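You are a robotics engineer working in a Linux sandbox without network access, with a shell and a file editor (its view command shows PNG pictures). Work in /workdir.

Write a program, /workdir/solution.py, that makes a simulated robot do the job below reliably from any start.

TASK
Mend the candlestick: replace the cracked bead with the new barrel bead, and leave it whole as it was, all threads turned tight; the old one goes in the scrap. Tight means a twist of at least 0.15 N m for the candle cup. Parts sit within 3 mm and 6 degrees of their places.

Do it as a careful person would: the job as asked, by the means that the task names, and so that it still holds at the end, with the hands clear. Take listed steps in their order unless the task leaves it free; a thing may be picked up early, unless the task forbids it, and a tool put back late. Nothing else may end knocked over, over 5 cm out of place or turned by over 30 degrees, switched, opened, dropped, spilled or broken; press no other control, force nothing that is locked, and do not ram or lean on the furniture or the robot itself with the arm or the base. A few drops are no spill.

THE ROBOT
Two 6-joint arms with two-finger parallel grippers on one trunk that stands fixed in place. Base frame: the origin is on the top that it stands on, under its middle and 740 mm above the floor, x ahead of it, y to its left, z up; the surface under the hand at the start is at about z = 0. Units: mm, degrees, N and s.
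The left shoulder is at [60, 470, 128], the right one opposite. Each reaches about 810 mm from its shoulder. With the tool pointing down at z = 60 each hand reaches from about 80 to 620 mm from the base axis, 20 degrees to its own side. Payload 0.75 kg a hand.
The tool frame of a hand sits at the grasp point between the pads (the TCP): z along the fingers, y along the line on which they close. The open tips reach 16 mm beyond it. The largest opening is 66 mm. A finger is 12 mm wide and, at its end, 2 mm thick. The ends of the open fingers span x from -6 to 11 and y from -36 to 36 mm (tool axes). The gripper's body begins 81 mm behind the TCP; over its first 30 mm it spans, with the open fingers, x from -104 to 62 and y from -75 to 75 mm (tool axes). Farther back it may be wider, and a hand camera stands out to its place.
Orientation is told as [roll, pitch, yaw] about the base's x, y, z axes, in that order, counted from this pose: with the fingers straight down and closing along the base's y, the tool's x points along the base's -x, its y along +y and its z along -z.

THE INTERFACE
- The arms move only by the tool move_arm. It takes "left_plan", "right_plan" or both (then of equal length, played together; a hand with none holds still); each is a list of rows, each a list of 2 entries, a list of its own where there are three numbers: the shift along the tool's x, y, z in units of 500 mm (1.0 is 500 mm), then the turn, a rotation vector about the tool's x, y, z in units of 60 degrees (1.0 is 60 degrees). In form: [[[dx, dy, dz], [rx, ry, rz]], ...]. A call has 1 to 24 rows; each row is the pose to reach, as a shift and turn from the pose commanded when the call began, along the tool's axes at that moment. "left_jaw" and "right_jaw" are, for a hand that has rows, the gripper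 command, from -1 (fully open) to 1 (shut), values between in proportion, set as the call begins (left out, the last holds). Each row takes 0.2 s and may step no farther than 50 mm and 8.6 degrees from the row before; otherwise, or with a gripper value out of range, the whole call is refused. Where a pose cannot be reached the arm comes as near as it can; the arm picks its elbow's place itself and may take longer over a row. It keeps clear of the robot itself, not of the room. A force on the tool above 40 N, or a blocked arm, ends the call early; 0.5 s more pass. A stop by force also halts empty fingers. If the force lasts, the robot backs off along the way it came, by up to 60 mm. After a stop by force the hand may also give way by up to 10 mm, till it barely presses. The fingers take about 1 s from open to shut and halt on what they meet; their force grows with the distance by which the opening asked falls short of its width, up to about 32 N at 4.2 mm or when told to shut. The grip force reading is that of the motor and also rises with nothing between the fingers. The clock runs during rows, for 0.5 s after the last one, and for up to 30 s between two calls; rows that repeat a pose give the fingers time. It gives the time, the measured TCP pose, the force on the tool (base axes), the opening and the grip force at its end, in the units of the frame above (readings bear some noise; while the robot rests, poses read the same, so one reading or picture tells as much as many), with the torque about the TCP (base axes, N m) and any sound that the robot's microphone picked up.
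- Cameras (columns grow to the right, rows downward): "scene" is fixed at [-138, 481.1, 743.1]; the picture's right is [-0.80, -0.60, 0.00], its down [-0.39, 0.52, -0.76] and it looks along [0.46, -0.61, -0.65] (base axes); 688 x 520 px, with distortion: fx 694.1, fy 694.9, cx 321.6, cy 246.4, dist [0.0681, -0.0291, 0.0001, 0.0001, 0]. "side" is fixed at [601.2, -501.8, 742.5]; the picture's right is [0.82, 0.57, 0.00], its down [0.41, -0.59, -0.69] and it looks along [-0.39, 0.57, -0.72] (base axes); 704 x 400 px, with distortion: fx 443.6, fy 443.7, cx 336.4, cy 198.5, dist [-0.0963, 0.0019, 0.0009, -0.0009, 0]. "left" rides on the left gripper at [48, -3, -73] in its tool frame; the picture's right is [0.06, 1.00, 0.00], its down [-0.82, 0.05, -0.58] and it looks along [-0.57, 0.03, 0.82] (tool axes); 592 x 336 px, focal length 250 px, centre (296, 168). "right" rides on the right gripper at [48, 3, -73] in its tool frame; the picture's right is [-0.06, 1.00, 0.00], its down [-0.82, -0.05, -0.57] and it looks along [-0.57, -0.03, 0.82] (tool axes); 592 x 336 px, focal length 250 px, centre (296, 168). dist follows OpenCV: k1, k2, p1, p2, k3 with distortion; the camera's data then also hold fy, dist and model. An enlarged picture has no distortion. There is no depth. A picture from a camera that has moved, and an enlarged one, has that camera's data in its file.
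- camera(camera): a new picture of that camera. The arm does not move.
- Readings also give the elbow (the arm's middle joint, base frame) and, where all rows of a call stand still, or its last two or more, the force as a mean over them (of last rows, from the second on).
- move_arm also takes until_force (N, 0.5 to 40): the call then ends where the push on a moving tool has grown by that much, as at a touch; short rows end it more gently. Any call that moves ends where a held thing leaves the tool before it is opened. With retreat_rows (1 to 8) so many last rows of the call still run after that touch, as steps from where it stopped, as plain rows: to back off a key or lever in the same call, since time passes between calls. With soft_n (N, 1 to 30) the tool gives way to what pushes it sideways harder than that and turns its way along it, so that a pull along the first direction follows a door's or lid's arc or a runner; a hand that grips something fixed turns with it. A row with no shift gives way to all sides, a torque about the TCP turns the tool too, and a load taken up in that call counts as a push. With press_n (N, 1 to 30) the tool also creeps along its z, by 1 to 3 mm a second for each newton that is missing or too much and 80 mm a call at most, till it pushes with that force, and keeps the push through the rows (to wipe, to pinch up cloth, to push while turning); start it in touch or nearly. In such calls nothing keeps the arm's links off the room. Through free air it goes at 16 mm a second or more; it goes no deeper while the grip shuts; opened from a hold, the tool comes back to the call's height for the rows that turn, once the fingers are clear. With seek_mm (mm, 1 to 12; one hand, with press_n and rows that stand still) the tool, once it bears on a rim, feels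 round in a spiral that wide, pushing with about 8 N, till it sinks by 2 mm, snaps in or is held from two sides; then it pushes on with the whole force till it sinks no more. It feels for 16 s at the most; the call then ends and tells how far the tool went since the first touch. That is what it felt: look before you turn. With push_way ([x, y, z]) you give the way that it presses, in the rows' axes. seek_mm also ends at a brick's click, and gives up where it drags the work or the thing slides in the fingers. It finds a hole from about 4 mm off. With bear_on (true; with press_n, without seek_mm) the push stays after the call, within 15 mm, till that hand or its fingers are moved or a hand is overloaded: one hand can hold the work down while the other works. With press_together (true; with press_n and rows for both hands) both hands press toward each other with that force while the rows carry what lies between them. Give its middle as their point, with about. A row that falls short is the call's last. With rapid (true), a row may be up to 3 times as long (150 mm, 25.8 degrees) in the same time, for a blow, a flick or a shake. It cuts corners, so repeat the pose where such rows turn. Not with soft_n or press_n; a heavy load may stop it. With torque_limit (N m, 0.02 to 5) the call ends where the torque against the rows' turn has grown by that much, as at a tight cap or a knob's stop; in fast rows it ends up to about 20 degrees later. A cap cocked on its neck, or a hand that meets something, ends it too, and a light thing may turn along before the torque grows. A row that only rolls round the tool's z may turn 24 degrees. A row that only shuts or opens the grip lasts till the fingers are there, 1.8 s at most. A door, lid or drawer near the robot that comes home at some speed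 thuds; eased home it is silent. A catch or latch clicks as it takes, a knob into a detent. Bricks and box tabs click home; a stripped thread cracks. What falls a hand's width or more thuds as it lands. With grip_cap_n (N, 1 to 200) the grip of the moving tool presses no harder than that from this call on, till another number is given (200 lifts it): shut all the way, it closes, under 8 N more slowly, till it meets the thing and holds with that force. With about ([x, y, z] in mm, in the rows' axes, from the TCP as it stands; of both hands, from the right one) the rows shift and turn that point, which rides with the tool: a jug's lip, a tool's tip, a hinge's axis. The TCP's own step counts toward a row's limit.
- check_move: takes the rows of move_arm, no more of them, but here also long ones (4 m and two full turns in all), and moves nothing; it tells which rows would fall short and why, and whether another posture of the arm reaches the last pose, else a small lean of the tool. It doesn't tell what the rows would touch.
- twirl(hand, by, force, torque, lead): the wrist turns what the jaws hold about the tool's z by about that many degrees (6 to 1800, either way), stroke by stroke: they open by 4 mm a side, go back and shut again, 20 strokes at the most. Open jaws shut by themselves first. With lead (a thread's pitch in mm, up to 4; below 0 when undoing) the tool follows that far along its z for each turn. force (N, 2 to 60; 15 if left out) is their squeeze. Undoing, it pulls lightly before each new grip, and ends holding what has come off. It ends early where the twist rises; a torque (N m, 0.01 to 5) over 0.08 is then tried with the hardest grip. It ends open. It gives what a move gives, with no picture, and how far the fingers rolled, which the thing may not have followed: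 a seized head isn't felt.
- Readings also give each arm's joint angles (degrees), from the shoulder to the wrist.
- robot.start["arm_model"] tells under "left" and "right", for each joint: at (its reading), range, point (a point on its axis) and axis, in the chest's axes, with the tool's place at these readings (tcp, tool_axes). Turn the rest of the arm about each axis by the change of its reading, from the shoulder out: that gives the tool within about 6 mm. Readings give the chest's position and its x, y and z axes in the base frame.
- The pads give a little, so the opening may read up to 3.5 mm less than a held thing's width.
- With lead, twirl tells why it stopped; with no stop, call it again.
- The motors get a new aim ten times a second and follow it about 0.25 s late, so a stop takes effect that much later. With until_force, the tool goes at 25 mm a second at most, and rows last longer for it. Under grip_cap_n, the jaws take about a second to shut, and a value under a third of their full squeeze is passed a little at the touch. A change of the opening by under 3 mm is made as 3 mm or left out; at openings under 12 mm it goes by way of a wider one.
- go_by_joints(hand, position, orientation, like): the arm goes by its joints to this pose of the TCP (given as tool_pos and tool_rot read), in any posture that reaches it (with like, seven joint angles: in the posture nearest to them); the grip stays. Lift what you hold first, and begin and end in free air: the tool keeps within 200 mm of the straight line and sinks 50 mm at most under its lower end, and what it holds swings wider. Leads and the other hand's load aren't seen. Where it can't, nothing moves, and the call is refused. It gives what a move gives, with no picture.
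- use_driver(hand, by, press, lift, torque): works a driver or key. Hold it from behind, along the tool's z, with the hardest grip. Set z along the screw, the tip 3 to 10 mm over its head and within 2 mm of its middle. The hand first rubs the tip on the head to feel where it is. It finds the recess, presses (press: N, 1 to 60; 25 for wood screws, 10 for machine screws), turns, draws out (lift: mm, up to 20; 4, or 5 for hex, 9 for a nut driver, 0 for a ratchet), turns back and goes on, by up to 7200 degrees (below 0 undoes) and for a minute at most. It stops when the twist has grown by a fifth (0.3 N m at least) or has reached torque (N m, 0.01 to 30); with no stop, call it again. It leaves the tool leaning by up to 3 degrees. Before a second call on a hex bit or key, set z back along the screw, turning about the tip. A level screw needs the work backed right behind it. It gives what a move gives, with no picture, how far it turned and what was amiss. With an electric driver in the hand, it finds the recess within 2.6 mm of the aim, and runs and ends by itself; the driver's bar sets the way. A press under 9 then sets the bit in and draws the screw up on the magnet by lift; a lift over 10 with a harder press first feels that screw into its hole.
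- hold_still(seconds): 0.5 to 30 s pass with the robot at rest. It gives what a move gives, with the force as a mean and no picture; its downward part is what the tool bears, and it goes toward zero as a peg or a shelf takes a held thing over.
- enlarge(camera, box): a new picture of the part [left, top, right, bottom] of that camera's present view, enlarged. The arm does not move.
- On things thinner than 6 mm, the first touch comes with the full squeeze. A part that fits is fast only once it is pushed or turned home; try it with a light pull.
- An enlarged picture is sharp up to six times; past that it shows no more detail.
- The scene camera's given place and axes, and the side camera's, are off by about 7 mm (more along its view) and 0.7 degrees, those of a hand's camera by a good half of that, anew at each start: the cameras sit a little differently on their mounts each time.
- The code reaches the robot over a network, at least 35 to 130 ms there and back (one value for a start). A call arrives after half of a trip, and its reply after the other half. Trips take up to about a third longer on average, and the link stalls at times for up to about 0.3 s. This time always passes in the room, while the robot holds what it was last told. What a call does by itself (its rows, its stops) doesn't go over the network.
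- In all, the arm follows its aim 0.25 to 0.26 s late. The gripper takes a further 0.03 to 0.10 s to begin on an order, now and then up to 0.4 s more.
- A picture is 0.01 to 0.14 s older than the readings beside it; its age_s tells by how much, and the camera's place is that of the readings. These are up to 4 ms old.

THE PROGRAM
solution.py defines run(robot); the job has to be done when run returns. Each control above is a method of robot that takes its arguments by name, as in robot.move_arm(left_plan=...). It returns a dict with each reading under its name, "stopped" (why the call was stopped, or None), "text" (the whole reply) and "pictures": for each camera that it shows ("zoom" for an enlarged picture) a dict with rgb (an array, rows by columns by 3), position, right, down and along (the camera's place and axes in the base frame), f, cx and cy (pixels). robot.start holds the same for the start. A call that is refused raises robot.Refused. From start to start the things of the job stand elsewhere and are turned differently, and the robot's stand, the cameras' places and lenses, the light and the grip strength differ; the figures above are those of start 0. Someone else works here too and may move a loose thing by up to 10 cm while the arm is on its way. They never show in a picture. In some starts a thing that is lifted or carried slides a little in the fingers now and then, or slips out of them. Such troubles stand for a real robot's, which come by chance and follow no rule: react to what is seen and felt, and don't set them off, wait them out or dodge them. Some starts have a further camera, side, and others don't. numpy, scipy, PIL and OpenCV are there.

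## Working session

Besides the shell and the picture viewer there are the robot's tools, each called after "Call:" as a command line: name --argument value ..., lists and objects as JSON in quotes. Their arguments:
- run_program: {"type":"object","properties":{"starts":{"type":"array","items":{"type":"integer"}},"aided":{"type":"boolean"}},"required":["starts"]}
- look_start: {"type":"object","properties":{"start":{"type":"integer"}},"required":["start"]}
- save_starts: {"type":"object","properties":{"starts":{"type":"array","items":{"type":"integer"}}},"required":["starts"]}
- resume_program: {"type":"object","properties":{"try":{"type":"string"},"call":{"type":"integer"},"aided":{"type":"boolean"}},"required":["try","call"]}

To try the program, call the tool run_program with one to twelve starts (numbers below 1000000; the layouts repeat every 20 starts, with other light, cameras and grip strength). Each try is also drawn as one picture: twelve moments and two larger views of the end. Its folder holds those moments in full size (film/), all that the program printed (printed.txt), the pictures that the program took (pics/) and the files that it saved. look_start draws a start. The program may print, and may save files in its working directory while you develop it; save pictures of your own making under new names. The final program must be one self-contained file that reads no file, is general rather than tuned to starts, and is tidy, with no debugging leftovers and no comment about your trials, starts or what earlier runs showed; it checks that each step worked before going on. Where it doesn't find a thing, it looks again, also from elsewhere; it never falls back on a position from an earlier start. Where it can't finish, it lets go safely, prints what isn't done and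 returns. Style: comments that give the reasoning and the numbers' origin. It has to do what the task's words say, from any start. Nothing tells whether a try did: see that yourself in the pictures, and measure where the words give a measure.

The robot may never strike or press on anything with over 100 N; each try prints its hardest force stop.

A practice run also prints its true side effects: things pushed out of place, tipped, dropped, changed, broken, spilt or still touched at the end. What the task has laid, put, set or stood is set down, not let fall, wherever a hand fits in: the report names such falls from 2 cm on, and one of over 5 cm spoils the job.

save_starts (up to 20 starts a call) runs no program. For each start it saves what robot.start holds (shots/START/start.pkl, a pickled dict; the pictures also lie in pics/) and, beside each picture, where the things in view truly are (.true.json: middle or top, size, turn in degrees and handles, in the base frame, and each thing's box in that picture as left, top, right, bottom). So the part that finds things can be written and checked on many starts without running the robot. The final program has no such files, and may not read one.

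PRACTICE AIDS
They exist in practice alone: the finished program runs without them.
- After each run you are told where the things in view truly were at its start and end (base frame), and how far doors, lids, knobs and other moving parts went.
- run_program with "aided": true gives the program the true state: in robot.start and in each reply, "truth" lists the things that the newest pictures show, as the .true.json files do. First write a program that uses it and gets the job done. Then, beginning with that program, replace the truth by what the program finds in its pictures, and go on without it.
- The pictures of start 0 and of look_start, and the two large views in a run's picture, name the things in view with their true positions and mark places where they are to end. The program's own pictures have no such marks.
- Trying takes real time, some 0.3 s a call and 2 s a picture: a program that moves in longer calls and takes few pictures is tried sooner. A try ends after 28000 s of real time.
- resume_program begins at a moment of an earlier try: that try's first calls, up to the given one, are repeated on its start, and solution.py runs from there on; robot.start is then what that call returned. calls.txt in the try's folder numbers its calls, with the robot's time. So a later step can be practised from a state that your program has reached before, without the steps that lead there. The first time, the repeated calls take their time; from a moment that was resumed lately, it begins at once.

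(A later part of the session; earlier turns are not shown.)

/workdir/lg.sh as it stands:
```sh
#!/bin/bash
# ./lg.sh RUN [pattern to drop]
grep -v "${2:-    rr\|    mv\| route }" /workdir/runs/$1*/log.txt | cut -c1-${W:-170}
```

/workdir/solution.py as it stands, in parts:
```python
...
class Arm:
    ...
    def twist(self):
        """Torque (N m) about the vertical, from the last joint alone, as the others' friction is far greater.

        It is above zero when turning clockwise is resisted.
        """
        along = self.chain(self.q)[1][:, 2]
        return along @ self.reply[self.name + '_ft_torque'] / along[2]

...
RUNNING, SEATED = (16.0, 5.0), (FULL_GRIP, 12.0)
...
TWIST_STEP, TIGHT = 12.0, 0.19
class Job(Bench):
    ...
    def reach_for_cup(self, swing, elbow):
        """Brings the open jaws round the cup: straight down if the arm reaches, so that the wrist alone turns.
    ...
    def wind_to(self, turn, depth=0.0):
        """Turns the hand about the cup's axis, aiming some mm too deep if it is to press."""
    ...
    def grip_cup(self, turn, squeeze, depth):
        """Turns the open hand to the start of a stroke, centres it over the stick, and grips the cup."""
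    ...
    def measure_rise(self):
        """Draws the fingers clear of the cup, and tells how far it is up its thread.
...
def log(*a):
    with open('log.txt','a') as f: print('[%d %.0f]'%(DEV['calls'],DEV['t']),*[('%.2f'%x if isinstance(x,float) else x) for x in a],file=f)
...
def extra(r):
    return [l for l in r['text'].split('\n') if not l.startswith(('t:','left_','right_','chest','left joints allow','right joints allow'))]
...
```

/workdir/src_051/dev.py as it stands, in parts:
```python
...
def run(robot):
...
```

```bash
cd /workdir && ./lg.sh 054_start137 | grep -vE "twist" | tail -120 | cut -c1-170
```

```text
[350 528]   fit [261] r ok 87/121 s1  bead [ 337.8 -288.4   36.9] 0.9 e[-2 -3  0] t0
[350 528] held purple bead [ 0.8 -0.1  0.1] 15.40
[354 535]       truth [('andle cup', 412.0, -284.0, 26.0, -17.0, 0), ('tick foot', 357.0, -140.0, 88.0, -88.0, 0)]
[355 535]       truth [('andle cup', 412.0, -284.0, 26.0, -17.0, 0), ('tick foot', 357.0, -140.0, 88.0, -88.0, 0)]
[355 535]   fit [262, 263] lr ok 228/282 92/98 s4 stick [ 356.5 -142.6   -0.0] 0.0 e[ 0 -3  0] t0;  bead [ 358.1 -141.6  195.9] 0.5 e[-1 -4  0] t1
[357 538] aimed purple bead [  0.6  -0.5 181.4]
[359 540]       truth [('andle cup', 412.0, -284.0, 26.0, -17.0, 0), ('tick foot', 357.0, -140.0, 88.0, -88.0, 0)]
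[360 540]       truth [('andle cup', 412.0, -284.0, 26.0, -17.0, 0), ('tick foot', 357.0, -140.0, 88.0, -88.0, 0)]
[360 540]   fit [264, 265] lr ok 309/373 91/98 s4 stick [ 356.5 -142.6   -0.0] 0.0 e[-1 -3  0] t0;  bead [ 356.4 -142.3  167.2] 0.3 e[-1 -3  0] t0
[360 540] entered purple bead True [ -0.1   0.3 167.2] 0.35
[362 544] seated purple bead [-0.1  0.2  0.3]
[365 548]       truth [('andle cup', 412.0, -284.0, 26.0, -17.0, 0), ('tick foot', 357.0, -140.0, 88.0, -88.0, 0)]
[366 548]       truth [('andle cup', 412.0, -284.0, 26.0, -17.0, 0), ('tick foot', 357.0, -140.0, 88.0, -88.0, 0)]
[366 548]   fit [266, 267] lr ok 423/518 78/95 s4 stick [ 356.5 -142.6   -0.0] 0.0 e[ 0 -3  0] t0;  bead [ 356.6 -142.1  143.0] 0.2 e[ 0 -3  0] t0
[366 548] left purple bead True [ 0.0  0.6 -0.0]
[366 548] ===== put on the drip pan
[366 548] plan drip pan right 15 None
[368 552]       truth [('andle cup', 412.0, -284.0, 26.0, -17.0, 0), ('tick foot', 357.0, -140.0, 88.0, -88.0, 0)]
[368 552]   fit [268] r ok 131/153 s10 p pan [ 424.5 -370.9    6.0] 0.0 e[ 0 -2  0] t0
[370 556] reached drip pan [ 0.4 -0.5 -0.2]
[373 560]       truth [('andle cup', 412.0, -284.0, 26.0, -17.0, 0), ('tick foot', 357.0, -140.0, 88.0, -88.0, 0)]
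[373 560]   fit [269] r ok 144/159 s1 p pan [ 423.2 -371.4   35.8] 0.6 e[-1 -2 -1] t0
[373 560] held drip pan [ 0.9 -0.0  3.1] 15.31
[375 563]       truth [('andle cup', 412.0, -284.0, 26.0, -17.0, 0), ('tick foot', 357.0, -140.0, 88.0, -88.0, 0)]
[376 563]       truth [('andle cup', 412.0, -284.0, 26.0, -17.0, 0), ('tick foot', 357.0, -140.0, 88.0, -88.0, 0)]
[376 563]   fit [270, 271] lr ok 249/320 165/172 s2 stick [ 356.8 -142.5   -0.0] 0.0 e[ 0 -3  0] t0; p pan [ 353.1 -144.4  197.5] 0.5 e[ 0 -3  0] t0
[377 565] aimed drip pan [ -0.0   0.0 180.4]
[379 567]       truth [('andle cup', 412.0, -284.0, 26.0, -17.0, 0), ('tick foot', 357.0, -140.0, 88.0, -88.0, 0)]
[380 567]       truth [('andle cup', 412.0, -284.0, 26.0, -17.0, 0), ('tick foot', 357.0, -140.0, 88.0, -88.0, 0)]
[380 567]   fit [272, 273] lr ok 281/345 145/171 s1 stick [ 356.7 -142.5   -0.0] 0.0 e[ 0 -2  0] t0; p pan [ 356.9 -142.3  164.9] 0.1 e[ 0 -2  0] t0
[380 567] entered drip pan True [  0.2   0.2 164.9] 0.13
[381 569] seated drip pan [0.7 0.9 0.1]
[384 573]       truth [('andle cup', 412.0, -284.0, 26.0, -17.0, 0), ('tick foot', 357.0, -140.0, 88.0, -88.0, 0)]
[385 573]       truth [('andle cup', 412.0, -284.0, 26.0, -17.0, 0), ('tick foot', 357.0, -140.0, 88.0, -88.0, 0)]
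[385 573]   fit [274, 275] lr ok 458/536 160/183 s4 stick [ 356.8 -142.4   -0.0] 0.0 e[ 0 -2  0] t0; p pan [ 357.4 -141.8  162.9] 0.1 e[ 0 -3  0] t0
[385 573] left drip pan True [ 0.6  0.7 -0.1]
[385 573] ===== put on the candle cup
[385 573] plan candle cup right 0 None
[388 580]       truth [('andle cup', 412.0, -284.0, 26.0, -17.0, 0), ('tick foot', 357.0, -140.0, 88.0, -88.0, 0)]
[388 580]   fit [276] r ok 92/113 s1 e cup [ 411.4 -286.8    6.0] 0.0 e[-1 -3  0] t0
[391 585] reached candle cup [ 0.8 -1.0 -0.8]
[394 588]       truth [('andle cup', 413.0, -284.0, 58.0, -18.0, 0), ('tick foot', 357.0, -140.0, 88.0, -88.0, 0)]
[394 588]   fit [277] r ok 79/99 s2 e cup [ 413.1 -286.3   37.6] 0.8 e[ 0 -2  0] t0
[394 588] held candle cup [ 0.9 -0.0 11.9] 1.00
[396 593]       truth [('andle cup', 357.0, -139.0, 214.0, -17.0, 0), ('tick foot', 357.0, -140.0, 88.0, -88.0, 0)]
[397 593]       truth [('andle cup', 357.0, -139.0, 214.0, -17.0, 0), ('tick foot', 357.0, -140.0, 88.0, -88.0, 0)]
[397 593]   fit [278, 279] lr ok 270/310 70/104 s7 stick [ 356.8 -142.4   -0.0] 0.0 e[ 0 -2  0] t0; e cup [ 356.7 -141.5  194.6] 0.4 e[ 0 -3  1] t0
[400 598] aimed candle cup [  0.6   0.4 181.0]
[402 600]       truth [('andle cup', 357.0, -140.0, 192.0, -17.0, 0), ('tick foot', 357.0, -140.0, 88.0, -88.0, 0)]
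[403 600]       truth [('andle cup', 357.0, -140.0, 192.0, -17.0, 0), ('tick foot', 357.0, -140.0, 88.0, -88.0, 0)]
[403 600]   fit [280, 281] lr ok 296/335 57/59 s3 stick [ 356.8 -142.3   -0.0] 0.0 e[ 0 -2  0] t0; e cup [ 356.4 -142.8  172.3] 0.9 e[ 0 -3  0] t0
[403 600] entered candle cup True [ -0.4  -0.5 172.3] 0.91
[403 600] seated candle cup [-0.4 -0.4  0.3]
[405 601]       truth [('andle cup', 357.0, -140.0, 192.0, -17.0, 0), ('tick foot', 357.0, -140.0, 88.0, -88.0, 0)]
[406 601]       truth [('andle cup', 357.0, -140.0, 192.0, -17.0, 0), ('tick foot', 357.0, -140.0, 88.0, -88.0, 0)]
[406 601]   fit [282, 283] lr ok 360/421 55/78 s2 stick [ 356.9 -142.6   -0.0] 0.0 e[ 0 -3  0] t0; e cup [ 356.5 -142.6  172.3] 0.5 e[ 0 -3  0] t0
[406 601] left candle cup True [-0.4 -0.0  0.3]
[406 601] ===== run the candle cup down
[406 601] lean 0 160.00
[408 603]       truth [('andle cup', 357.0, -140.0, 192.0, -17.0, 0), ('tick foot', 357.0, -140.0, 88.0, -88.0, 0)]
[408 603]   fit [284] r ok 201/251 41/62 s2 stick [ 356.9 -142.6   -0.0] 0.0 e[ 0 -3  0] t0; e cup [ 356.6 -142.6  172.3] 0.4 e[ 0 -3  0] t0
[411 608] reached candle cup [0.2 1.1 0.7]
[413 610]       truth [('andle cup', 357.0, -140.0, 192.0, -17.0, 0), ('tick foot', 357.0, -140.0, 88.0, -88.0, 0)]
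[413 610]   fit [285] l ok 181/199 s0 stick [ 356.9 -142.5   -0.0] 0.0 e[ 0 -3  0] t0
[413 610] stroke [ 356.9 -142.5   -0.0] [-0.1  1.5  5.2] 0.53 4.00
[423 626]       truth [('andle cup', 357.0, -140.0, 191.0, 24.0, 0), ('tick foot', 357.0, -140.0, 88.0, -88.0, 0)]
[423 626]   fit [286] l ok 175/193 s0 stick [ 356.8 -142.4   -0.0] 0.0 e[ 0 -2  0] t0
[423 626] stroke [ 356.8 -142.4   -0.0] [ 1.8  1.1 -0.4] 1.06 3.11
[432 639]       truth [('andle cup', 357.0, -140.0, 190.0, 63.0, 0), ('tick foot', 357.0, -140.0, 88.0, -88.0, 0)]
[432 639]   fit [287] l ok 171/192 s0 stick [ 357.0 -142.5   -0.0] 0.0 e[ 0 -3  0] t0
[432 639] stroke [ 357.0 -142.5   -0.0] [ 1.1  1.4 -0.1] 1.15 2.22
[441 653]       truth [('andle cup', 357.0, -140.0, 189.0, 108.0, 0), ('tick foot', 357.0, -140.0, 88.0, -88.0, 0)]
[441 653]   fit [288] l ok 176/200 s0 stick [ 356.9 -142.6   -0.0] 0.0 e[ 0 -3  0] t0
[441 653] stroke [ 356.9 -142.6   -0.0] [1.5 1.0 0.4] 1.05 1.34
[451 667]       truth [('andle cup', 357.0, -140.0, 188.0, 145.0, 0), ('tick foot', 357.0, -140.0, 88.0, -88.0, 0)]
[452 667]       truth [('andle cup', 357.0, -140.0, 188.0, 145.0, 0), ('tick foot', 357.0, -140.0, 88.0, -88.0, 0)]
[453 667]       truth [('andle cup', 357.0, -140.0, 188.0, 145.0, 0), ('tick foot', 357.0, -140.0, 88.0, -88.0, 0)]
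[454 667]       truth [('andle cup', 357.0, -140.0, 188.0, 145.0, 0), ('tick foot', 357.0, -140.0, 88.0, -88.0, 0)]
[454 667]   fit [289] l ok 185/205 74/83 s3 stick [ 356.8 -141.8   -0.0] 0.0 e[ 0 -2  0] t0; e cup [ 356.5 -142.0  168.4] 0.2 e[-1 -2  0] t0
[454 667]   fit [290] r ok 212/270 36/69 s6 stick [ 356.9 -142.1   -0.0] 0.0 e[ 0 -2  0] t0; e cup [ 356.8 -142.1  168.7] 0.0 e[ 0 -2  1] t0
[454 667]   fit [291] s ok 215/256 41/55 s4 stick [ 356.9 -142.3   -0.0] 0.0 e[ 0 -2  0] t0; e cup [ 356.9 -142.3  168.9] 0.1 e[ 0 -2  1] t0
[454 667]   fit [292] s BAD 189/245 0/0 s3 stick [ 356.9 -142.3   -0.0] 0.0 e[ 0 -2  0] t0; e cup [ 356.9 -142.4  168.4] 0.0 e[ 0 -2  0] t0
[454 667] rise 0.56 0.45 [0.4 0.7 0.9]
[454 667] ===== screw the candle cup tight
[454 667] lean 0 160.00
[456 670]       truth [('andle cup', 357.0, -140.0, 188.0, 145.0, 0), ('tick foot', 357.0, -140.0, 88.0, -88.0, 0)]
[456 670]   fit [293] r ok 204/254 38/62 s1 stick [ 356.8 -142.3   -0.0] 0.0 e[ 0 -2  0] t0; e cup [ 356.9 -142.2  168.5] 0.0 e[ 0 -2  0] t0
[458 674] reached candle cup [-0.2 -0.0  0.7]
[460 676]       truth [('andle cup', 357.0, -140.0, 188.0, 145.0, 0), ('tick foot', 357.0, -140.0, 88.0, -88.0, 0)]
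[460 676]   fit [294] l ok 176/199 s0 stick [ 356.9 -142.8   -0.0] 0.0 e[ 0 -3  0] t0
[460 676] stroke [ 356.9 -142.8   -0.0] [-0.3 -1.4 -1.5] 0.19 0.45
[487 703]       truth [('andle cup', 357.0, -141.0, 188.0, -82.0, 0), ('tick foot', 357.0, -141.0, 88.0, -89.0, 0)]
[488 703]       truth [('andle cup', 357.0, -141.0, 188.0, -82.0, 0), ('tick foot', 357.0, -141.0, 88.0, -89.0, 0)]
[489 703]       truth [('andle cup', 357.0, -141.0, 188.0, -82.0, 0), ('tick foot', 357.0, -141.0, 88.0, -89.0, 0)]
[490 703]       truth [('andle cup', 357.0, -141.0, 188.0, -82.0, 0), ('tick foot', 357.0, -141.0, 88.0, -89.0, 0)]
[490 703]   fit [295] l ok 189/205 73/82 s2 stick [ 356.6 -141.8   -0.0] 0.0 e[ 0 -1  0] t0; e cup [ 356.4 -141.9  167.9] 0.1 e[-1 -1  0] t0
[490 703]   fit [296] r ok 212/269 37/67 s7 stick [ 356.8 -142.0   -0.0] 0.0 e[ 0 -1  0] t0; e cup [ 356.7 -142.1  168.2] 0.0 e[ 0 -1  0] t0
[490 703]   fit [297] s ok 220/257 39/54 s10 stick [ 357.1 -142.7   -0.0] 0.0 e[ 0 -2  0] t0; e cup [ 357.1 -142.7  168.6] 0.1 e[ 0 -2  1] t0
[490 703]   fit [298] s BAD 193/252 0/0 s12 stick [ 357.3 -142.9   -0.0] 0.0 e[ 0 -2  0] t0; e cup [ 357.3 -143.0  168.0] 0.0 e[ 0 -2  0] t0
[490 703] rise 0.08 0.00 [-0.1  0.2  0.6]
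[490 703] ===== check the work
[492 707]       truth [('andle cup', 357.0, -141.0, 188.0, -82.0, 0), ('tick foot', 357.0, -141.0, 88.0, -89.0, 0)]
[492 707]   fit [299] l ok 194/214 22/26 29/30 11/11 16/18 12/12 18/22 s8 stick [ 357.3 -143.4   -0.0] 0.0 e[ 0 -2  0] t0; e cup [ 357.1 -143.5  167.4] 0.1 e[ 0 -3 -1] t0
[492 707] final candle cup 0.23 -0.62
[492 707] final drip pan 1.03 -0.15
[492 707] final purple bead 0.61 -0.21
[492 707] final orange bead 0.79 0.18
[492 707] final spacer 0.88 -0.21
[492 707] final new bead 0.58 -0.33
[494 710]       truth [('andle cup', 357.0, -141.0, 188.0, -82.0, 0), ('tick foot', 357.0, -141.0, 88.0, -89.0, 0)]
[495 710]       truth [('andle cup', 357.0, -141.0, 188.0, -82.0, 0), ('tick foot', 357.0, -141.0, 88.0, -89.0, 0)]
[496 710]       truth [('andle cup', 357.0, -141.0, 188.0, -82.0, 0), ('tick foot', 357.0, -141.0, 88.0, -89.0, 0)]
[496 710]   fit [300, 301, 302] ssl BAD 200/309 s62  bead [273.0  21.3   4.0] 0.0 e[ 2 -3  0] t0
[496 710]   fit [303, 304, 305] ssl ok 194/308 s18  bead [273.3  21.0   4.0] 0.0 e[ 2 -3  0] t0
[497 710]       truth [('andle cup', 357.0, -141.0, 188.0, -82.0, 0), ('tick foot', 357.0, -141.0, 88.0, -89.0, 0)]
[498 710]       truth [('andle cup', 357.0, -141.0, 188.0, -82.0, 0), ('tick foot', 357.0, -141.0, 88.0, -89.0, 0)]
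[499 710]       truth [('andle cup', 357.0, -141.0, 188.0, -82.0, 0), ('tick foot', 357.0, -141.0, 88.0, -89.0, 0)]
[499 710] tray 176 4
[499 710] tray 97 1
[499 710] tray 172 0
```

```bash
cd /workdir && cat > t46.py <<'E'
import re,subprocess,glob,os,numpy as np
for d in sorted(glob.glob('runs/054_start*')):
    L=subprocess.run(['./lg.sh',os.path.basename(d)],capture_output=True,text=True).stdout.split('\n')
    i=max(k for k,l in enumerate(L) if 'left candle cup' in l)
    def tr(l):
        m=re.search(r"'andle cup', ([^)]*)\)",l); f=re.search(r"'tick foot', ([^)]*)\)",l)
        return (float(m.group(1).split(',')[3]) if m else None, float(f.group(1).split(',')[3]) if f else None)
    y0=[tr(l) for l in L[:i] if 'truth' in l and tr(l)[0] is not None and tr(l)[1] is not None][-1]
    y1=[tr(l) for l in L[i:] if 'truth' in l and tr(l)[0] is not None and tr(l)[1] is not None][-1]
    tot=((y0[0]-y0[1])-(y1[0]-y1[1])-1340)%360+1340
    tw=[float(l.split('twist')[1].split()[1]) for l in L if ' twist ' in l]
    print(d[-3:],'total',tot,'n',len(tw),'base %.2f'%np.median(tw[:max(8,len(tw)-12)]),tw[-12:])
E
python3 t46.py
```

```text
128 total 1532.0 n 23 base 0.08 [0.12, 0.15, 0.14, 0.17, 0.21, 0.18, 0.27, 0.23, 0.22, 0.32, 0.31, 0.38]
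137 total 1504.0 n 19 base 0.08 [0.14, 0.1, 0.15, 0.15, 0.13, 0.17, 0.15, 0.2, 0.2, 0.31, 0.36, 0.39]
138 total 1525.0 n 20 base 0.09 [0.12, 0.12, 0.14, 0.15, 0.17, 0.19, 0.22, 0.24, 0.28, 0.31, 0.31, 0.32]
139 total 1528.0 n 22 base 0.11 [0.11, 0.11, 0.09, 0.19, 0.16, 0.15, 0.21, 0.27, 0.3, 0.33, 0.3, 0.34]
140 total 1560.0 n 26 base 0.09 [0.13, 0.16, 0.21, 0.16, 0.21, 0.23, 0.3, 0.29, 0.3, 0.15, 0.38, 0.43]
141 total 1543.0 n 19 base 0.11 [0.15, 0.19, 0.16, 0.16, 0.2, 0.23, 0.24, 0.29, 0.31, 0.28, 0.39, 0.39]
142 total 1536.0 n 24 base 0.11 [0.17, 0.2, 0.2, 0.2, 0.27, 0.3, 0.3, 0.27, 0.28, 0.28, 0.37, 0.39]
143 total 1555.0 n 25 base 0.12 [0.15, 0.18, 0.16, 0.12, 0.23, 0.21, 0.25, 0.32, 0.3, 0.35, 0.36, 0.5]
145 total 1556.0 n 25 base 0.12 [0.15, 0.15, 0.16, 0.18, 0.2, 0.22, 0.23, 0.28, 0.33, 0.31, 0.35, 0.41]
146 total 1533.0 n 23 base 0.12 [0.17, 0.13, 0.16, 0.17, 0.2, 0.25, 0.11, 0.28, 0.29, 0.37, 0.39, 0.44]
151 total 1539.0 n 19 base 0.07 [0.14, 0.1, 0.13, 0.12, 0.19, 0.18, 0.23, 0.35, 0.2, 0.27, 0.28, 0.37]
154 total 1519.0 n 17 base 0.07 [-0.05, 0.1, 0.18, 0.1, 0.16, 0.06, 0.14, 0.16, 0.21, 0.31, 0.24, 0.37]
```

```bash
cd /workdir && cat src/exp.py | head -60; cat mk.sh; grep -il "crack" runs/*/calls.txt 2>/dev/null | head; grep -ih "sound" runs/*/calls.txt runs/*/printed.txt | sort | uniq -c | sort -rn | head; ls runs/054_start137; sed -n 478,492p runs/054_start137/calls.txt | cut -c1-250; grep -n "def twist" -A22 src/c_arm.py; grep -n "def roll_to" -A22 src/c_arm.py;  grep -n "def press_down" -A16 src/c_arm.py
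```

```text
def nop(job): pass
def lay(job,part,turn,high=54):
    arm=job.right
    home=part.at(); job.make_room(arm,home); job.pick_up(arm,part,-32)
    tcp,tool=arm.pose(); cloud=(part.cloud()-tcp)@tool
    axes=hand_axes(heading(home-arm.shoulder)+turn,high)
    low=min((cloud@axes[2]).min(),(hand_corners(part.width)@axes[2]).min()-8)
    goal=home-axes@part.grip_point*[1,1,0]-low*UP+UP
    job.travel(arm,job.posture(arm,goal+35*UP,axes)); arm.glide(goal,axes,step=6)
    log('drop',part.name,part.lowest(),angle(part.axis(),UP))
    job.let_go(arm,part,None); job.picture(arm); job.picture(job.fixed[0])
    log('truth',[(t['name'],t['centre'],t['tilt']) for t in DEV['truth'] or [] if t['name']==TN[part.name] and 'centre' in t])
    part.known=False; job.take_stock()
def lay_new(job): lay(job,job.new_bead,-50,50)
def mv_tray(job): job.tray.middle=job.tray.middle+[60,70,0]
def mv_bead(job): job.belief.x[job.new_bead.slots[3:]]+=[-10,85,0]
def mv_stick(job): job.belief.x[job.stick.slots[3:]]+=[10,60,0]
def mv_orange(job): job.belief.x[job.upper_parts[2].slots[3:]]+=[12,14,0]
def after_slip(job):
    job.survey()
    pan=job.upper_parts[0]
    job.screwed_on=False
    job.cup.put(np.array([340,-191,6.]),5,1); pan.put(np.array([380,-160,100.]),5,1)
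    job.cup.known=pan.known=False
    job.work()
def right_pan(job):
    pan=job.upper_parts[0]
    for _ in range(5):
        log('=====','right'); dump(job,False)
        try: job.carry(pan,job.board)
        except Setback as e: log('SETBACK',e); pan.known=False
        job.picture(job.right)
        if not pan.known: job.take_stock()
        if not pan.tumbled(): break

_stand_up=Job.stand_up
def _forced(s,part):
    global SKEWS
    keep=SKEWS
    if 'force' in DEV: k=DEV.pop('force'); SKEWS=[k,k+180]+SKEWS
    try: return _stand_up(s,part)
    finally: SKEWS=keep
Job.stand_up=_forced
def inject(job):
    if job.stick.at()[1]>-15: return
    rng=np.random.default_rng(int(abs(job.robot.start['right_tool_pos'][0])*10+abs(job.robot.start['left_tool_pos'][1])*1000))
    part=[job.cup,job.cup,*job.upper_parts[1:]][rng.integers(5)]; skew=int(rng.choice([180,20,-35,90,90,52,70,215])); turn=int(rng.choice([-40,0,30]))
    log('INJECT',part.name,skew,turn)
    try: lay(job,part,turn,50)
    except Setback as e: log('INJECT FAILED',e); job.take_stock()
    if part.tumbled():
        DEV['force']=skew
        try: job.stand_up(part)
        except Setback as e: log('SETBACK',e)
        job.take_stock()

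def shove(job):
    """A stand-in for a moved part: the belief goes to a free place some way off."""
    if job.stick.at()[1]>-15 or abs(job.robot.start['right_tool_pos'][0]-DEV['keep'])<.05: return
    part=next(p for p in [job.new_bead]+job.upper_parts[::-1]+[job.cup] if p.holder is not job.stick)
#!/bin/bash
# ./mk.sh [RUN CALL] [STOP]
cd /workdir; cat src/[a-e]_*.py src/dev.py src/exp.py > solution.py
if [ -n "$2" ]; then echo "RESUME=('$1',$2)" >> solution.py; else echo "RESUME=None" >> solution.py; fi
echo "STOP='$STOP'" >> solution.py
echo "EXTRA=dict($EXTRA)" >> solution.py
python3 -m py_compile solution.py
calls.txt
ck
dbg
film
film.png
fits
log.txt
pics
printed.txt
solution.py
478 693.9 s move_arm
479 695.0 s move_arm
480 696.0 s move_arm
481 696.9 s move_arm
482 697.9 s move_arm
483 698.6 s move_arm
484 699.6 s move_arm
485 701.1 s move_arm
486 703.3 s move_arm
487 703.4 s enlarge
488 703.4 s enlarge
489 703.5 s enlarge
490 703.5 s enlarge
491 707.1 s move_arm
492 707.2 s enlarge
117:    def twists(self):
118-        """How the tool's pose depends on the belief."""
119-        tcp, _, pivots, hinges = self.true_chain(self.q)
120-        joints = np.vstack([hinges.T, np.cross(pivots, hinges).T])
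121-        return self.belief.spread(
122-            np.r_[self.offsets, self.bending, self.stand, self.remainder],
123-            np.hstack([joints, joints * self.weight_on(self.q), turns_about(self.shoulder), shifts_along(),
124-                       turns_about(tcp), shifts_along()]))
125-
126-    def camera_pose(self, view=None):
127-        tcp, tool = self.pose()
128-        x = self.belief.x[self.mount]
129-        return tcp + tool @ (self.lens + x[3:]), tool @ rotation(x[:3]) @ self.lens_axes
130-
131-    def camera_twists(self, view):
132-        tool = self.pose()[1]
133-        mount = np.hstack([turns_about(view.place, tool), shifts_along(tool)])
134-        return self.twists() + self.belief.spread(self.mount, mount)
135-
136-    # -- readings
137-
138-    def read(self, reply):
139-        self.reply, self.opening = reply, reply[self.name + '_grip_width']
--
154:    def twist(self):
155-        """Torque (N m) about the vertical, from the last joint alone, as the others' friction is far greater.
156-
157-        It is above zero when turning clockwise is resisted.
158-        """
159-        along = self.chain(self.q)[1][:, 2]
160-        return along @ self.reply[self.name + '_ft_torque'] / along[2]
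161-
162-    # -- moving
163-
164-    def lag_terms(self, q, way):
165-        weight = self.weight_on(q)
166-        return np.c_[weight, -way, -way * abs(weight[1]), np.ones(6)]
167-
168-    def command_for(self, q, way):
169-        """The command at which the joints come to rest at q, each arriving the given way (-1, 0, 1)."""
170-        return q - (self.lag * self.lag_terms(q, way)).sum(1)
171-
172-    def learn_lag(self):
173-        terms = self.lag_terms(self.q, self.way)
174-        self.lag_cov[:, 3, 3] += (0.04 * DEG) ** 2
175-        for j in np.flatnonzero(self.way):
176-            spread = self.lag_cov[j] @ terms[j]
280:    def roll_to(self, angle):
281-        """Turns the last joint alone to an angle in degrees; such rows may step 24 degrees."""
282-        goal = np.r_[self.command[:5], angle * DEG]
283-        count = int(abs(goal[5] - self.command[5]) / (23 * DEG)) + 1
284-        self.send([self.command + (goal - self.command) * min(k / count, 1) for k in range(1, count + 2)])
285-
286-    def open_to(self, opening):
287-        """Sets the opening for the next move."""
288-        self.jaw = float(np.clip(1 - 2 * opening / FULL_OPENING, -1, 1))
289-
290-    def set_jaws(self, opening, squeeze=FULL_GRIP):
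291-        """Opens or shuts the jaws where the hand stands."""
292-        self.open_to(opening)
293-        self.send([self.command], grip_cap_n=squeeze)
275:    def press_down(self, depth):
276-        """Aims some mm below what the hand rests on; the soft arm then presses with about 1.3 N a mm."""
277-        tcp, tool = self.true_chain(self.q)[:2]
278-        self.relax(self.readings_for(tcp - depth * UP, tool, self.q)[0])
279-
280-    def roll_to(self, angle):
281-        """Turns the last joint alone to an angle in degrees; such rows may step 24 degrees."""
282-        goal = np.r_[self.command[:5], angle * DEG]
283-        count = int(abs(goal[5] - self.command[5]) / (23 * DEG)) + 1
284-        self.send([self.command + (goal - self.command) * min(k / count, 1) for k in range(1, count + 2)])
285-
286-    def open_to(self, opening):
287-        """Sets the opening for the next move."""
288-        self.jaw = float(np.clip(1 - 2 * opening / FULL_OPENING, -1, 1))
289-
290-    def set_jaws(self, opening, squeeze=FULL_GRIP):
291-        """Opens or shuts the jaws where the hand stands."""
```

```bash
cd /workdir && cat > t47.py <<'E'
import re,subprocess,glob,os,numpy as np
rows=[]
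for d in sorted(glob.glob('runs/*_start*')):
    L=subprocess.run(['./lg.sh',os.path.basename(d)],capture_output=True,text=True).stdout.split('\n')
    try:
        i=max(k for k,l in enumerate(L) if 'left candle cup' in l)
        def tr(l):
            m=re.search(r"'andle cup', ([^)]*)\)",l); f=re.search(r"'tick foot', ([^)]*)\)",l)
            return (float(m.group(1).split(',')[3]) if m else None, float(f.group(1).split(',')[3]) if f else None)
        y0=[tr(l) for l in L[:i] if 'truth' in l and tr(l)[0] is not None and tr(l)[1] is not None][-1]
        y1=[tr(l) for l in L[i:] if 'truth' in l and tr(l)[0] is not None and tr(l)[1] is not None][-1]
        tot=((y0[0]-y0[1])-(y1[0]-y1[1])-1340)%360+1340
        tw=[float(l.split('twist')[1].split()[1]) for l in L if ' twist ' in l]
        print(d[5:],'total',tot,'foot',y0[1]-y1[1],'n',len(tw),tw[-6:])
    except Exception as e:
        tw=[l for l in L if ' twist ' in l]
        if tw: print(d[5:],'no truth',len(tw),[l.split('twist')[1].split()[1] for l in tw[-6:]])
E
python3 t47.py
```

```text
Traceback (most recent call last):
  File "/workdir/t47.py", line 6, in <module>
    i=max(k for k,l in enumerate(L) if 'left candle cup' in l)
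ValueError: max() iterable argument is empty

During handling of the above exception, another exception occurred:

Traceback (most recent call last):
  File "/workdir/t47.py", line 17, in <module>
    if tw: print(d[5:],'no truth',len(tw),[l.split('twist')[1].split()[1] for l in tw[-6:]])
                                           ~~~~~~~~~~~~~~~~~~~~~~~~~~~^^^
IndexError: list index out of range
```

```bash
cd /workdir && sed -i "s/if tw: print.*/pass/" t47.py && python3 t47.py; cat src/dev.py | head -120
```

```text
054_start128 total 1532.0 foot 1.0 n 23 [0.27, 0.23, 0.22, 0.32, 0.31, 0.38]
054_start137 total 1504.0 foot 1.0 n 19 [0.15, 0.2, 0.2, 0.31, 0.36, 0.39]
054_start138 total 1525.0 foot 0.0 n 20 [0.22, 0.24, 0.28, 0.31, 0.31, 0.32]
054_start139 total 1528.0 foot 1.0 n 22 [0.21, 0.27, 0.3, 0.33, 0.3, 0.34]
054_start140 total 1560.0 foot 0.0 n 26 [0.3, 0.29, 0.3, 0.15, 0.38, 0.43]
054_start141 total 1543.0 foot 1.0 n 19 [0.24, 0.29, 0.31, 0.28, 0.39, 0.39]
054_start142 total 1536.0 foot 0.0 n 24 [0.3, 0.27, 0.28, 0.28, 0.37, 0.39]
054_start143 total 1555.0 foot 2.0 n 25 [0.25, 0.32, 0.3, 0.35, 0.36, 0.5]
054_start145 total 1556.0 foot 1.0 n 25 [0.23, 0.28, 0.33, 0.31, 0.35, 0.41]
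054_start146 total 1533.0 foot 0.0 n 23 [0.11, 0.28, 0.29, 0.37, 0.39, 0.44]
054_start151 total 1539.0 foot 4.0 n 19 [0.23, 0.35, 0.2, 0.27, 0.28, 0.37]
054_start154 total 1519.0 foot 2.0 n 17 [0.14, 0.16, 0.21, 0.31, 0.24, 0.37]


# ======== development only
import os, time, pickle, sys, traceback
np.set_printoptions(precision=1,suppress=True,linewidth=220,floatmode='fixed')
DEV=dict(n=0,verbose=1,t=0,calls=0,truth=None)
def _save(view,tag,marks):
    im=np.clip(view.rgb[:,:,::-1],0,255).astype(np.uint8).copy()
    for uv,c in marks:
        for q in uv: cv2.circle(im,(int(q[0]),int(q[1])),0,c,-1)
    DEV['n']+=1; os.makedirs('dbg',exist_ok=True); cv2.putText(im,tag,(3,im.shape[0]-5),0,.45,(0,255,255),1)
    cv2.imwrite('dbg/%03d.jpg'%DEV['n'],im,[1,90]); return DEV['n']
def log(*a):
    with open('log.txt','a') as f: print('[%d %.0f]'%(DEV['calls'],DEV['t']),*[('%.2f'%x if isinstance(x,float) else x) for x in a],file=f)
TN={'candlestick':'candlestick foot','candle cup':'candle cup','drip pan':'drip pan','purple bead':'purple cone bead','orange bead':'orange ball bead','spacer':'brass spacer','cracked bead':'cracked bead','new bead':'barrel bead'}
def terr(b):
    c=[t for t in DEV['truth'] or [] if t['name']==TN.get(b.name) and 'centre' in t]
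    if not c: return ''
    m=b.at(b.height/2); t=min(c,key=lambda t:norm(m-t['centre']))
    return ' e%s t%d'%(np.round(m-t['centre']).astype(int),t['tilt'])
def note(kind,*a):
    if kind=='fit':
        views,wanted,bodies,arms,good,met,sur=a; ns=[]
        sh=' '.join('%d/%d'%tuple(m) for m in met.values())
        for v in views*int(good or not DEV.get('again')):
            v.refresh(); ns.append(_save(v,'%s %s %s %.0f %s'%(v.camera.name,'+'.join(b.name for b in wanted),sh,sur,good),[(v.pixel(p),(255,0,255)) for _,_,p,_ in outlines(v,bodies,arms)]))
        log('  fit',ns,''.join(v.camera.name[0] for v in views),'ok' if good else 'BAD',sh,'s%.0f'%sur,'; '.join('%s %s %.1f%s'%(b.name[-5:],b.at(),angle(b.axis(),UP),terr(b)) for b in wanted))
    elif kind=='fingers':
        v,good,share,sur=a; tcp,tool=v.camera.pose(); v.refresh()
        n=_save(v,'fingers',[(v.pixel(tcp+finger_outline(v,v.camera.opening)[0]@tool.T),(255,0,255))])
        x=v.camera.belief.x[v.camera.mount]; log('  fingers',n,v.camera.name,good,'%.2f %.0f'%(share,sur),x[:3]/DEG,x[3:])
    elif kind=='move':
        arm,r=a; h=arm.name; DEV['t']=r['t']; p,R=arm.pose()
        log('    mv',h[0],p,'lean %.1f'%angle(R[:,2],-UP),'F',r[h+'_contact_force'],'Tz',float(arm.twist()),'w',r[h+'_grip_width'],'lag',(arm.q-arm.command)/DEG,extra(r) or '')
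    elif kind=='step':
        log('=====',a[1]); dump(a[0],a[0].shaken)
        if a[1]==STOP: raise _Stop
        if DEV.get('at',{}).get(a[1]): globals()[DEV['at'][a[1]].pop(0)](a[0])
    elif kind=='GIVING UP': log(kind,traceback.format_exc())
    elif kind=='reread':
        arm,q=a; d=arm.chain(q)[0]-arm.chain(arm.q)[0]; log('    rr',arm.name[0],d)
    else: log(kind,*a)
def extra(r):
    return [l for l in r['text'].split('\n') if not l.startswith(('t:','left_','right_','chest','left joints allow','right joints allow'))]
class Counted:
    def __init__(s,r): s._r=r
    def __getstate__(s): return {}
    def __getattr__(s,k):
        if k.startswith('_'): raise AttributeError(k)
        f=getattr(s._r,k)
        if k in ('start','Refused'): return f
        def g(**o):
            DEV['calls']+=1
            try: r=f(**o)
            except s._r.Refused as e: log('REFUSED',k,e); raise
            if k=='move_arm' and DEV.get('spy'): g2=s.camera(camera=DEV['spy'])
            if r.get('truth') and k!='move_arm':
                DEV['truth']=r['truth']
                if DEV.get('show'): log('      truth',[(t['name'][-9:],*t['centre'],t['yaw'],t['tilt']) for t in r['truth'] if 'centre' in t and any(n in t['name'] for n in DEV['show'])])
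            return r
        return g
class _P(pickle.Pickler):
    def persistent_id(s,o): return o.__name__ if isinstance(o,type) and globals().get(o.__name__) is o else None
class _U(pickle.Unpickler):
    def persistent_load(s,n): return globals()[n]
_fit=Bench.fit; _LAST=[None]
def _dumping_fit(s,views,wanted,**o):
    if DEV.get('fits',1) and _LAST[0] is not views and 'OFFLINE' not in os.environ:
        os.makedirs('fits',exist_ok=True); fr,s.frames=s.frames,None
        keep=[v.rgb for v in views]; rep=[a.reply for a in s.arms]
        for v in views: v.rgb=np.clip(v.rgb+.5,0,255).astype(np.uint8)
        for a in s.arms: a.reply=None
        _P(open('fits/%03d.pkl'%(DEV['n']+1),'wb')).dump((s,views,wanted,o,DEV['truth']))
        s.frames=fr
        for v,k in zip(views,keep): v.rgb=k
        for a,k in zip(s.arms,rep): a.reply=k
    DEV['again']=_LAST[0] is views; _LAST[0]=views
    return _fit(s,views,wanted,**o)
Bench.fit=_dumping_fit
def dump(job,k):
    os.makedirs('ck',exist_ok=True); _P(open('ck/%d.pkl'%DEV['calls'],'wb')).dump((job,k,dict(DEV)))
_run,_Job=run,Job
class _Stop(BaseException): pass
def run(robot):
    global Job
    if RESUME:
        job,first,d=_U(open('/workdir/runs/%s/ck/%d.pkl'%RESUME,'rb')).load(); job.robot._r=robot; DEV.update(d); DEV['n']=0
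        for k,v in dict(at_top=not job.screwed_on,shaken=first is True,rise=0.0,checked=False,lean=0,stroke=0).items(): job.__dict__.setdefault(k,v)
        if 'bare' in job.__dict__ and job.surveyed:
            ours=(job.bare>.5)|(norm((PLAN-job.stick.at())[...,:2])<81)|(job.board.beyond(PLAN)<15)|(job.tray.beyond(PLAN)<15); job.room=cv2.distanceTransform(np.pad(ours,1).astype(np.uint8),cv2.DIST_L2,3)[1:-1,1:-1]*CELL
        for p in job.parts: p.reversible=p.name not in ('drip pan','candle cup'); p.bore_length=5.0 if p.name=='drip pan' else p.height
    elif 'fresh' in EXTRA:
        c=Counted(robot); s=pickle.load(open('/workdir/shots/%d/start.pkl'%EXTRA['fresh'],'rb')); pics={k:robot.camera(camera=k)['pictures'][k] for k in s['pictures']}
        s.update(robot.start); s['pictures']=pics; c.start=s; job=Job(c)
    else: job=Job(Counted(robot))
    DEV.update(EXTRA)
    try:
        if 'exp' in EXTRA: return globals()[EXTRA['exp']](job)
        def once(r):
            global Job
            Job=_Job; return job
        Job=once; _run(robot)
    except _Stop: return
    except Exception as e: log(traceback.format_exc()); print('FAILED',repr(e)); return
    print('done',DEV['t'],int(time.process_time()))
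```

```bash
cd /workdir && ls runs/054_start137/ck | sort -n | tail -4; cat >> src/exp.py <<'E'

def overturn(job):
    job.reach_for_cup(30,44); turns=np.arange(-job.stroke,job.stroke+1,TWIST_STEP)
    job.grip_cup(turns[0],*SEATED)
    for k in range(14):
        job.wind_to(turns[k+1],SEATED[1])
        log('twist',turns[k+1],job.right.twist(),extra(job.right.reply))
        job.robot.camera(camera='scene')
    job.measure_rise()
E
grep -n "^def \|^[A-Za-z]" src/exp.py | sed -n 1,60p; tail -3 runs/054_start137/solution.py
```

```text
385.pkl
406.pkl
454.pkl
490.pkl
1:def nop(job): pass
2:def lay(job,part,turn,high=54):
14:def lay_new(job): lay(job,job.new_bead,-50,50)
15:def mv_tray(job): job.tray.middle=job.tray.middle+[60,70,0]
16:def mv_bead(job): job.belief.x[job.new_bead.slots[3:]]+=[-10,85,0]
17:def mv_stick(job): job.belief.x[job.stick.slots[3:]]+=[10,60,0]
18:def mv_orange(job): job.belief.x[job.upper_parts[2].slots[3:]]+=[12,14,0]
19:def after_slip(job):
26:def right_pan(job):
37:def _forced(s,part):
43:Job.stand_up=_forced
44:def inject(job):
57:def shove(job):
68:def overturn(job):
RESUME=None
STOP=''
EXTRA=dict(keep=308.1,show=['cup','foot'],at={'put on the '+n:['shove'] for n in ('new bead','spacer','orange bead','purple bead','drip pan','candle cup')})
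```

```bash
cd /workdir && EXTRA="exp='overturn',show=['cup','foot'],fits=0" ./mk.sh 054_start137 490 && tail -3 solution.py
```

```text
RESUME=('054_start137',490)
STOP=''
EXTRA=dict(exp='overturn',show=['cup','foot'],fits=0)
```

Call:
resume_program --try "054_start137" --call 490 --aided true

```text
start 137: the program ran to its end; ended at 733 s after 44 calls; force stops 0; side effects: none; picture: runs/055_start137/film.png
truly, at the start (base frame, mm): green ball bead middle [355.0, -140.0, 46.0], turned -90.0 degrees; brass spacer middle [355.0, -140.0, 68.0], turned -90.0 degrees; barrel bead middle [236.0, -115.0, 15.0], turned -19.0 degrees; brass spacer middle [355.0, -140.0, 110.0], turned -90.0 degrees; orange ball bead middle [355.0, -140.0, 129.0], turned -90.0 degrees; purple cone bead middle [355.0, -140.0, 153.0], turned -90.0 degrees; drip pan middle [355.0, -140.0, 170.0], turned -90.0 degrees; candle cup middle [355.0, -140.0, 188.0], turned -90.0 degrees; cracked bead middle [355.0, -140.0, 89.0], turned -90.0 degrees; scrap top [270.0, 26.0, 4.0], turned -89.0 degrees; bead board middle [350.0, -355.0, 3.0], turned -90.0 degrees; round stone middle [303.0, 460.0, 14.0], turned -90.0 degrees; square stone middle [243.0, 460.0, 13.0], turned -73.0 degrees; square stone middle [303.0, 402.0, 13.0], turned -101.0 degrees; stone board middle [273.0, 460.0, 3.0], turned -90.0 degrees; oval stone middle [243.0, 402.0, 14.0], turned -112.0 degrees
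truly, at the end (base frame, mm): green ball bead middle [357.0, -123.0, 46.0], turned -113.0 degrees; barrel bead middle [357.0, -123.0, 89.0], turned -60.0 degrees; brass spacer middle [357.0, -123.0, 110.0], turned 176.0 degrees; orange ball bead middle [358.0, -123.0, 129.0], turned -114.0 degrees; purple cone bead middle [357.0, -122.0, 153.0], turned -114.0 degrees; drip pan middle [358.0, -123.0, 170.0], turned -115.0 degrees; candle cup middle [357.0, -123.0, 188.0], turned -165.0 degrees; cracked bead middle [271.0, 24.0, 19.0], turned -129.0 degrees; scrap top [270.0, 26.0, 4.0], turned -89.0 degrees; scrap tray middle [270.0, 26.0, 11.0], turned -89.0 degrees; candlestick foot middle [357.0, -123.0, 88.0], turned -113.0 degrees; leaflet middle [598.0, -96.0, 133.0], turned -91.0 degrees; bead board middle [350.0, -355.0, 3.0], turned -90.0 degrees; oval stone middle [243.0, 402.0, 14.0], turned -112.0 degrees; square stone middle [303.0, 402.0, 13.0], turned -101.0 degrees
FAILED Setback('the candle cup is not seen on the stick')
```

```bash
cd /workdir; ./lg.sh 055_start137 | cut -c1-190 | head -70
```

```text
[490 703] lean 0 160.00
[491 703]       truth [('andle cup', 357.0, -141.0, 188.0, -82.0, 0), ('tick foot', 357.0, -141.0, 88.0, -89.0, 0)]
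[491 703]   fit [1] r ok 212/269 36/65 s1 stick [ 357.1 -142.7   -0.0] 0.0 e[ 0 -2  0] t0; e cup [ 357.1 -142.6  168.0] 0.0 e[ 0 -2  0] t0
[493 708] reached candle cup [-0.1 -0.3  0.9]
[495 710]       truth [('andle cup', 357.0, -141.0, 188.0, -82.0, 0), ('tick foot', 357.0, -141.0, 88.0, -89.0, 0)]
[495 710]   fit [2] l ok 175/197 s1 stick [ 357.3 -143.8   -0.0] 0.0 e[ 0 -3  0] t0
[495 710] stroke [ 357.3 -143.8   -0.0] [-1.2  0.3 -1.4] 0.15 0.00
[499 714] twist -148.00 0.41 []
[500 714]       truth [('andle cup', 357.0, -141.0, 188.0, -87.0, 0), ('tick foot', 357.0, -141.0, 88.0, -89.0, 0)]
[501 715] twist -136.00 0.45 []
[502 715]       truth [('andle cup', 357.0, -141.0, 188.0, -98.0, 0), ('tick foot', 357.0, -141.0, 88.0, -89.0, 0)]
[503 716] twist -124.00 0.47 []
[504 716]       truth [('andle cup', 357.0, -141.0, 188.0, -110.0, 0), ('tick foot', 357.0, -141.0, 88.0, -89.0, 0)]
[505 717] twist -112.00 0.50 []
[506 717]       truth [('andle cup', 357.0, -141.0, 188.0, -121.0, 0), ('tick foot', 357.0, -141.0, 88.0, -89.0, 0)]
[507 718] twist -100.00 0.52 []
[508 718]       truth [('andle cup', 357.0, -141.0, 188.0, -132.0, 0), ('tick foot', 357.0, -141.0, 88.0, -89.0, 0)]
[509 719] twist -88.00 0.50 []
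[510 719]       truth [('andle cup', 357.0, -141.0, 188.0, -140.0, 0), ('tick foot', 357.0, -141.0, 88.0, -89.0, 0)]
[511 720] twist -76.00 0.27 []
[512 720]       truth [('andle cup', 357.0, -141.0, 188.0, -141.0, 0), ('tick foot', 357.0, -141.0, 88.0, -89.0, 0)]
[513 721] twist -64.00 0.38 []
[514 721]       truth [('andle cup', 357.0, -141.0, 188.0, -141.0, 0), ('tick foot', 357.0, -141.0, 88.0, -89.0, 0)]
[515 722] twist -52.00 0.26 []
[516 722]       truth [('andle cup', 357.0, -140.0, 188.0, -141.0, 0), ('tick foot', 357.0, -140.0, 88.0, -90.0, 0)]
[517 723] twist -40.00 0.19 []
[518 723]       truth [('andle cup', 356.0, -137.0, 188.0, -146.0, 0), ('tick foot', 355.0, -137.0, 88.0, -94.0, 0)]
[519 724] twist -28.00 0.31 []
[520 724]       truth [('andle cup', 353.0, -132.0, 188.0, -152.0, 0), ('tick foot', 353.0, -132.0, 88.0, -100.0, 0)]
[521 725] twist -16.00 0.01 []
[522 725]       truth [('andle cup', 354.0, -129.0, 188.0, -156.0, 0), ('tick foot', 354.0, -129.0, 88.0, -105.0, 0)]
[523 726] twist -4.00 0.18 []
[524 726]       truth [('andle cup', 356.0, -127.0, 188.0, -157.0, 1), ('tick foot', 354.0, -128.0, 89.0, -105.0, 1)]
[525 727] twist 8.00 0.14 []
[526 727]       truth [('andle cup', 357.0, -123.0, 188.0, -165.0, 0), ('tick foot', 357.0, -123.0, 88.0, -113.0, 0)]
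[531 732]       truth [('andle cup', 357.0, -123.0, 188.0, -165.0, 0), ('tick foot', 357.0, -123.0, 88.0, -113.0, 0)]
[532 732]       truth [('andle cup', 357.0, -123.0, 188.0, -165.0, 0), ('tick foot', 357.0, -123.0, 88.0, -113.0, 0)]
[533 732]       truth [('andle cup', 357.0, -123.0, 188.0, -165.0, 0), ('tick foot', 357.0, -123.0, 88.0, -113.0, 0)]
[534 732]       truth [('andle cup', 357.0, -123.0, 188.0, -165.0, 0), ('tick foot', 357.0, -123.0, 88.0, -113.0, 0)]
[534 732]   fit [3] l BAD 48/198 24/83 s60 stick [ 352.5 -133.3   -0.0] 0.0 e[ -5 -10   0] t0; e cup [ 352.6 -133.3  167.8] 0.2 e[ -4 -10   0] t0
[534 732]   fit [4] r BAD 35/286 20/68 s16 stick [ 352.8 -140.6   -0.0] 0.0 e[ -4 -18   0] t0; e cup [ 352.6 -140.4  167.5] 0.1 e[ -4 -17   0] t0
[534 732]   fit [5] s BAD 19/237 4/40 s18 stick [ 353.6 -139.7   -0.0] 0.0 e[ -3 -17   0] t0; e cup [ 353.5 -139.7  164.0] 0.0 e[ -4 -17  -4] t0
[534 732]   fit [6] s BAD 23/253 1/12 s2 stick [ 358.7 -142.7   -0.0] 0.0 e[  2 -20   0] t0; e cup [ 358.6 -142.8  167.5] 0.1 e[  2 -20   0] t0
[534 732] Traceback (most recent call last):
  File "solution.py", line 2289, in run
    if 'exp' in EXTRA: return globals()[EXTRA['exp']](job)
                              ~~~~~~~~~~~~~~~~~~~~~~~^^^^^
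  File "solution.py", line 2371, in overturn
    job.measure_rise()
    ~~~~~~~~~~~~~~~~^^
  File "solution.py", line 1977, in measure_rise
    raise Setback('the candle cup is not seen on the stick')
<run_path>.Setback: the candle cup is not seen on the stick
```

```bash
cd /workdir && python3 fin.py && cp solution.py final_056.py && python3 -m py_compile solution.py && grep -nE "open\(|pickle|truth|DEV|import " solution.py; diff <(cat final_052.py) solution.py
```

```text
unused camera_pose view
unused attrs set()
2165 lines; long: []
15:import itertools
17:import cv2
18:import numpy as np
250a251,256
>     def overlaps(self, other):
>         """Whether it reaches into another body by more than a fit may err, which is some 2 to 4 mm."""
>         base, axes = other.pose()
>         core = 0.7 * self.cloud() + 0.3 * self.at(self.height / 2)
>         return any(piece.contains((core - base) @ axes).any() for piece in other.pieces)
> 
554c560,561
<     good = share > least and surprise < surprise_limit
---
>     # An outline that is met all round in three pictures is right, however much the belief has to give for it.
>     good = share > least and (surprise < surprise_limit or (share > 0.93 and len(views) > 2))
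1334c1341,1344
<         """Fits a part from several starts (the arguments of its put), and keeps the fit that scores best."""
---
>         """Fits a part from several starts (the arguments of its put), and keeps the fit that scores best.
> 
>         One that lies inside another body is no fit: the little of its outline that sticks out is easily met.
>         """
1340c1350
<             if share:
---
>             if share and not any(part.overlaps(other) for other in self.bodies() if other is not part):
```

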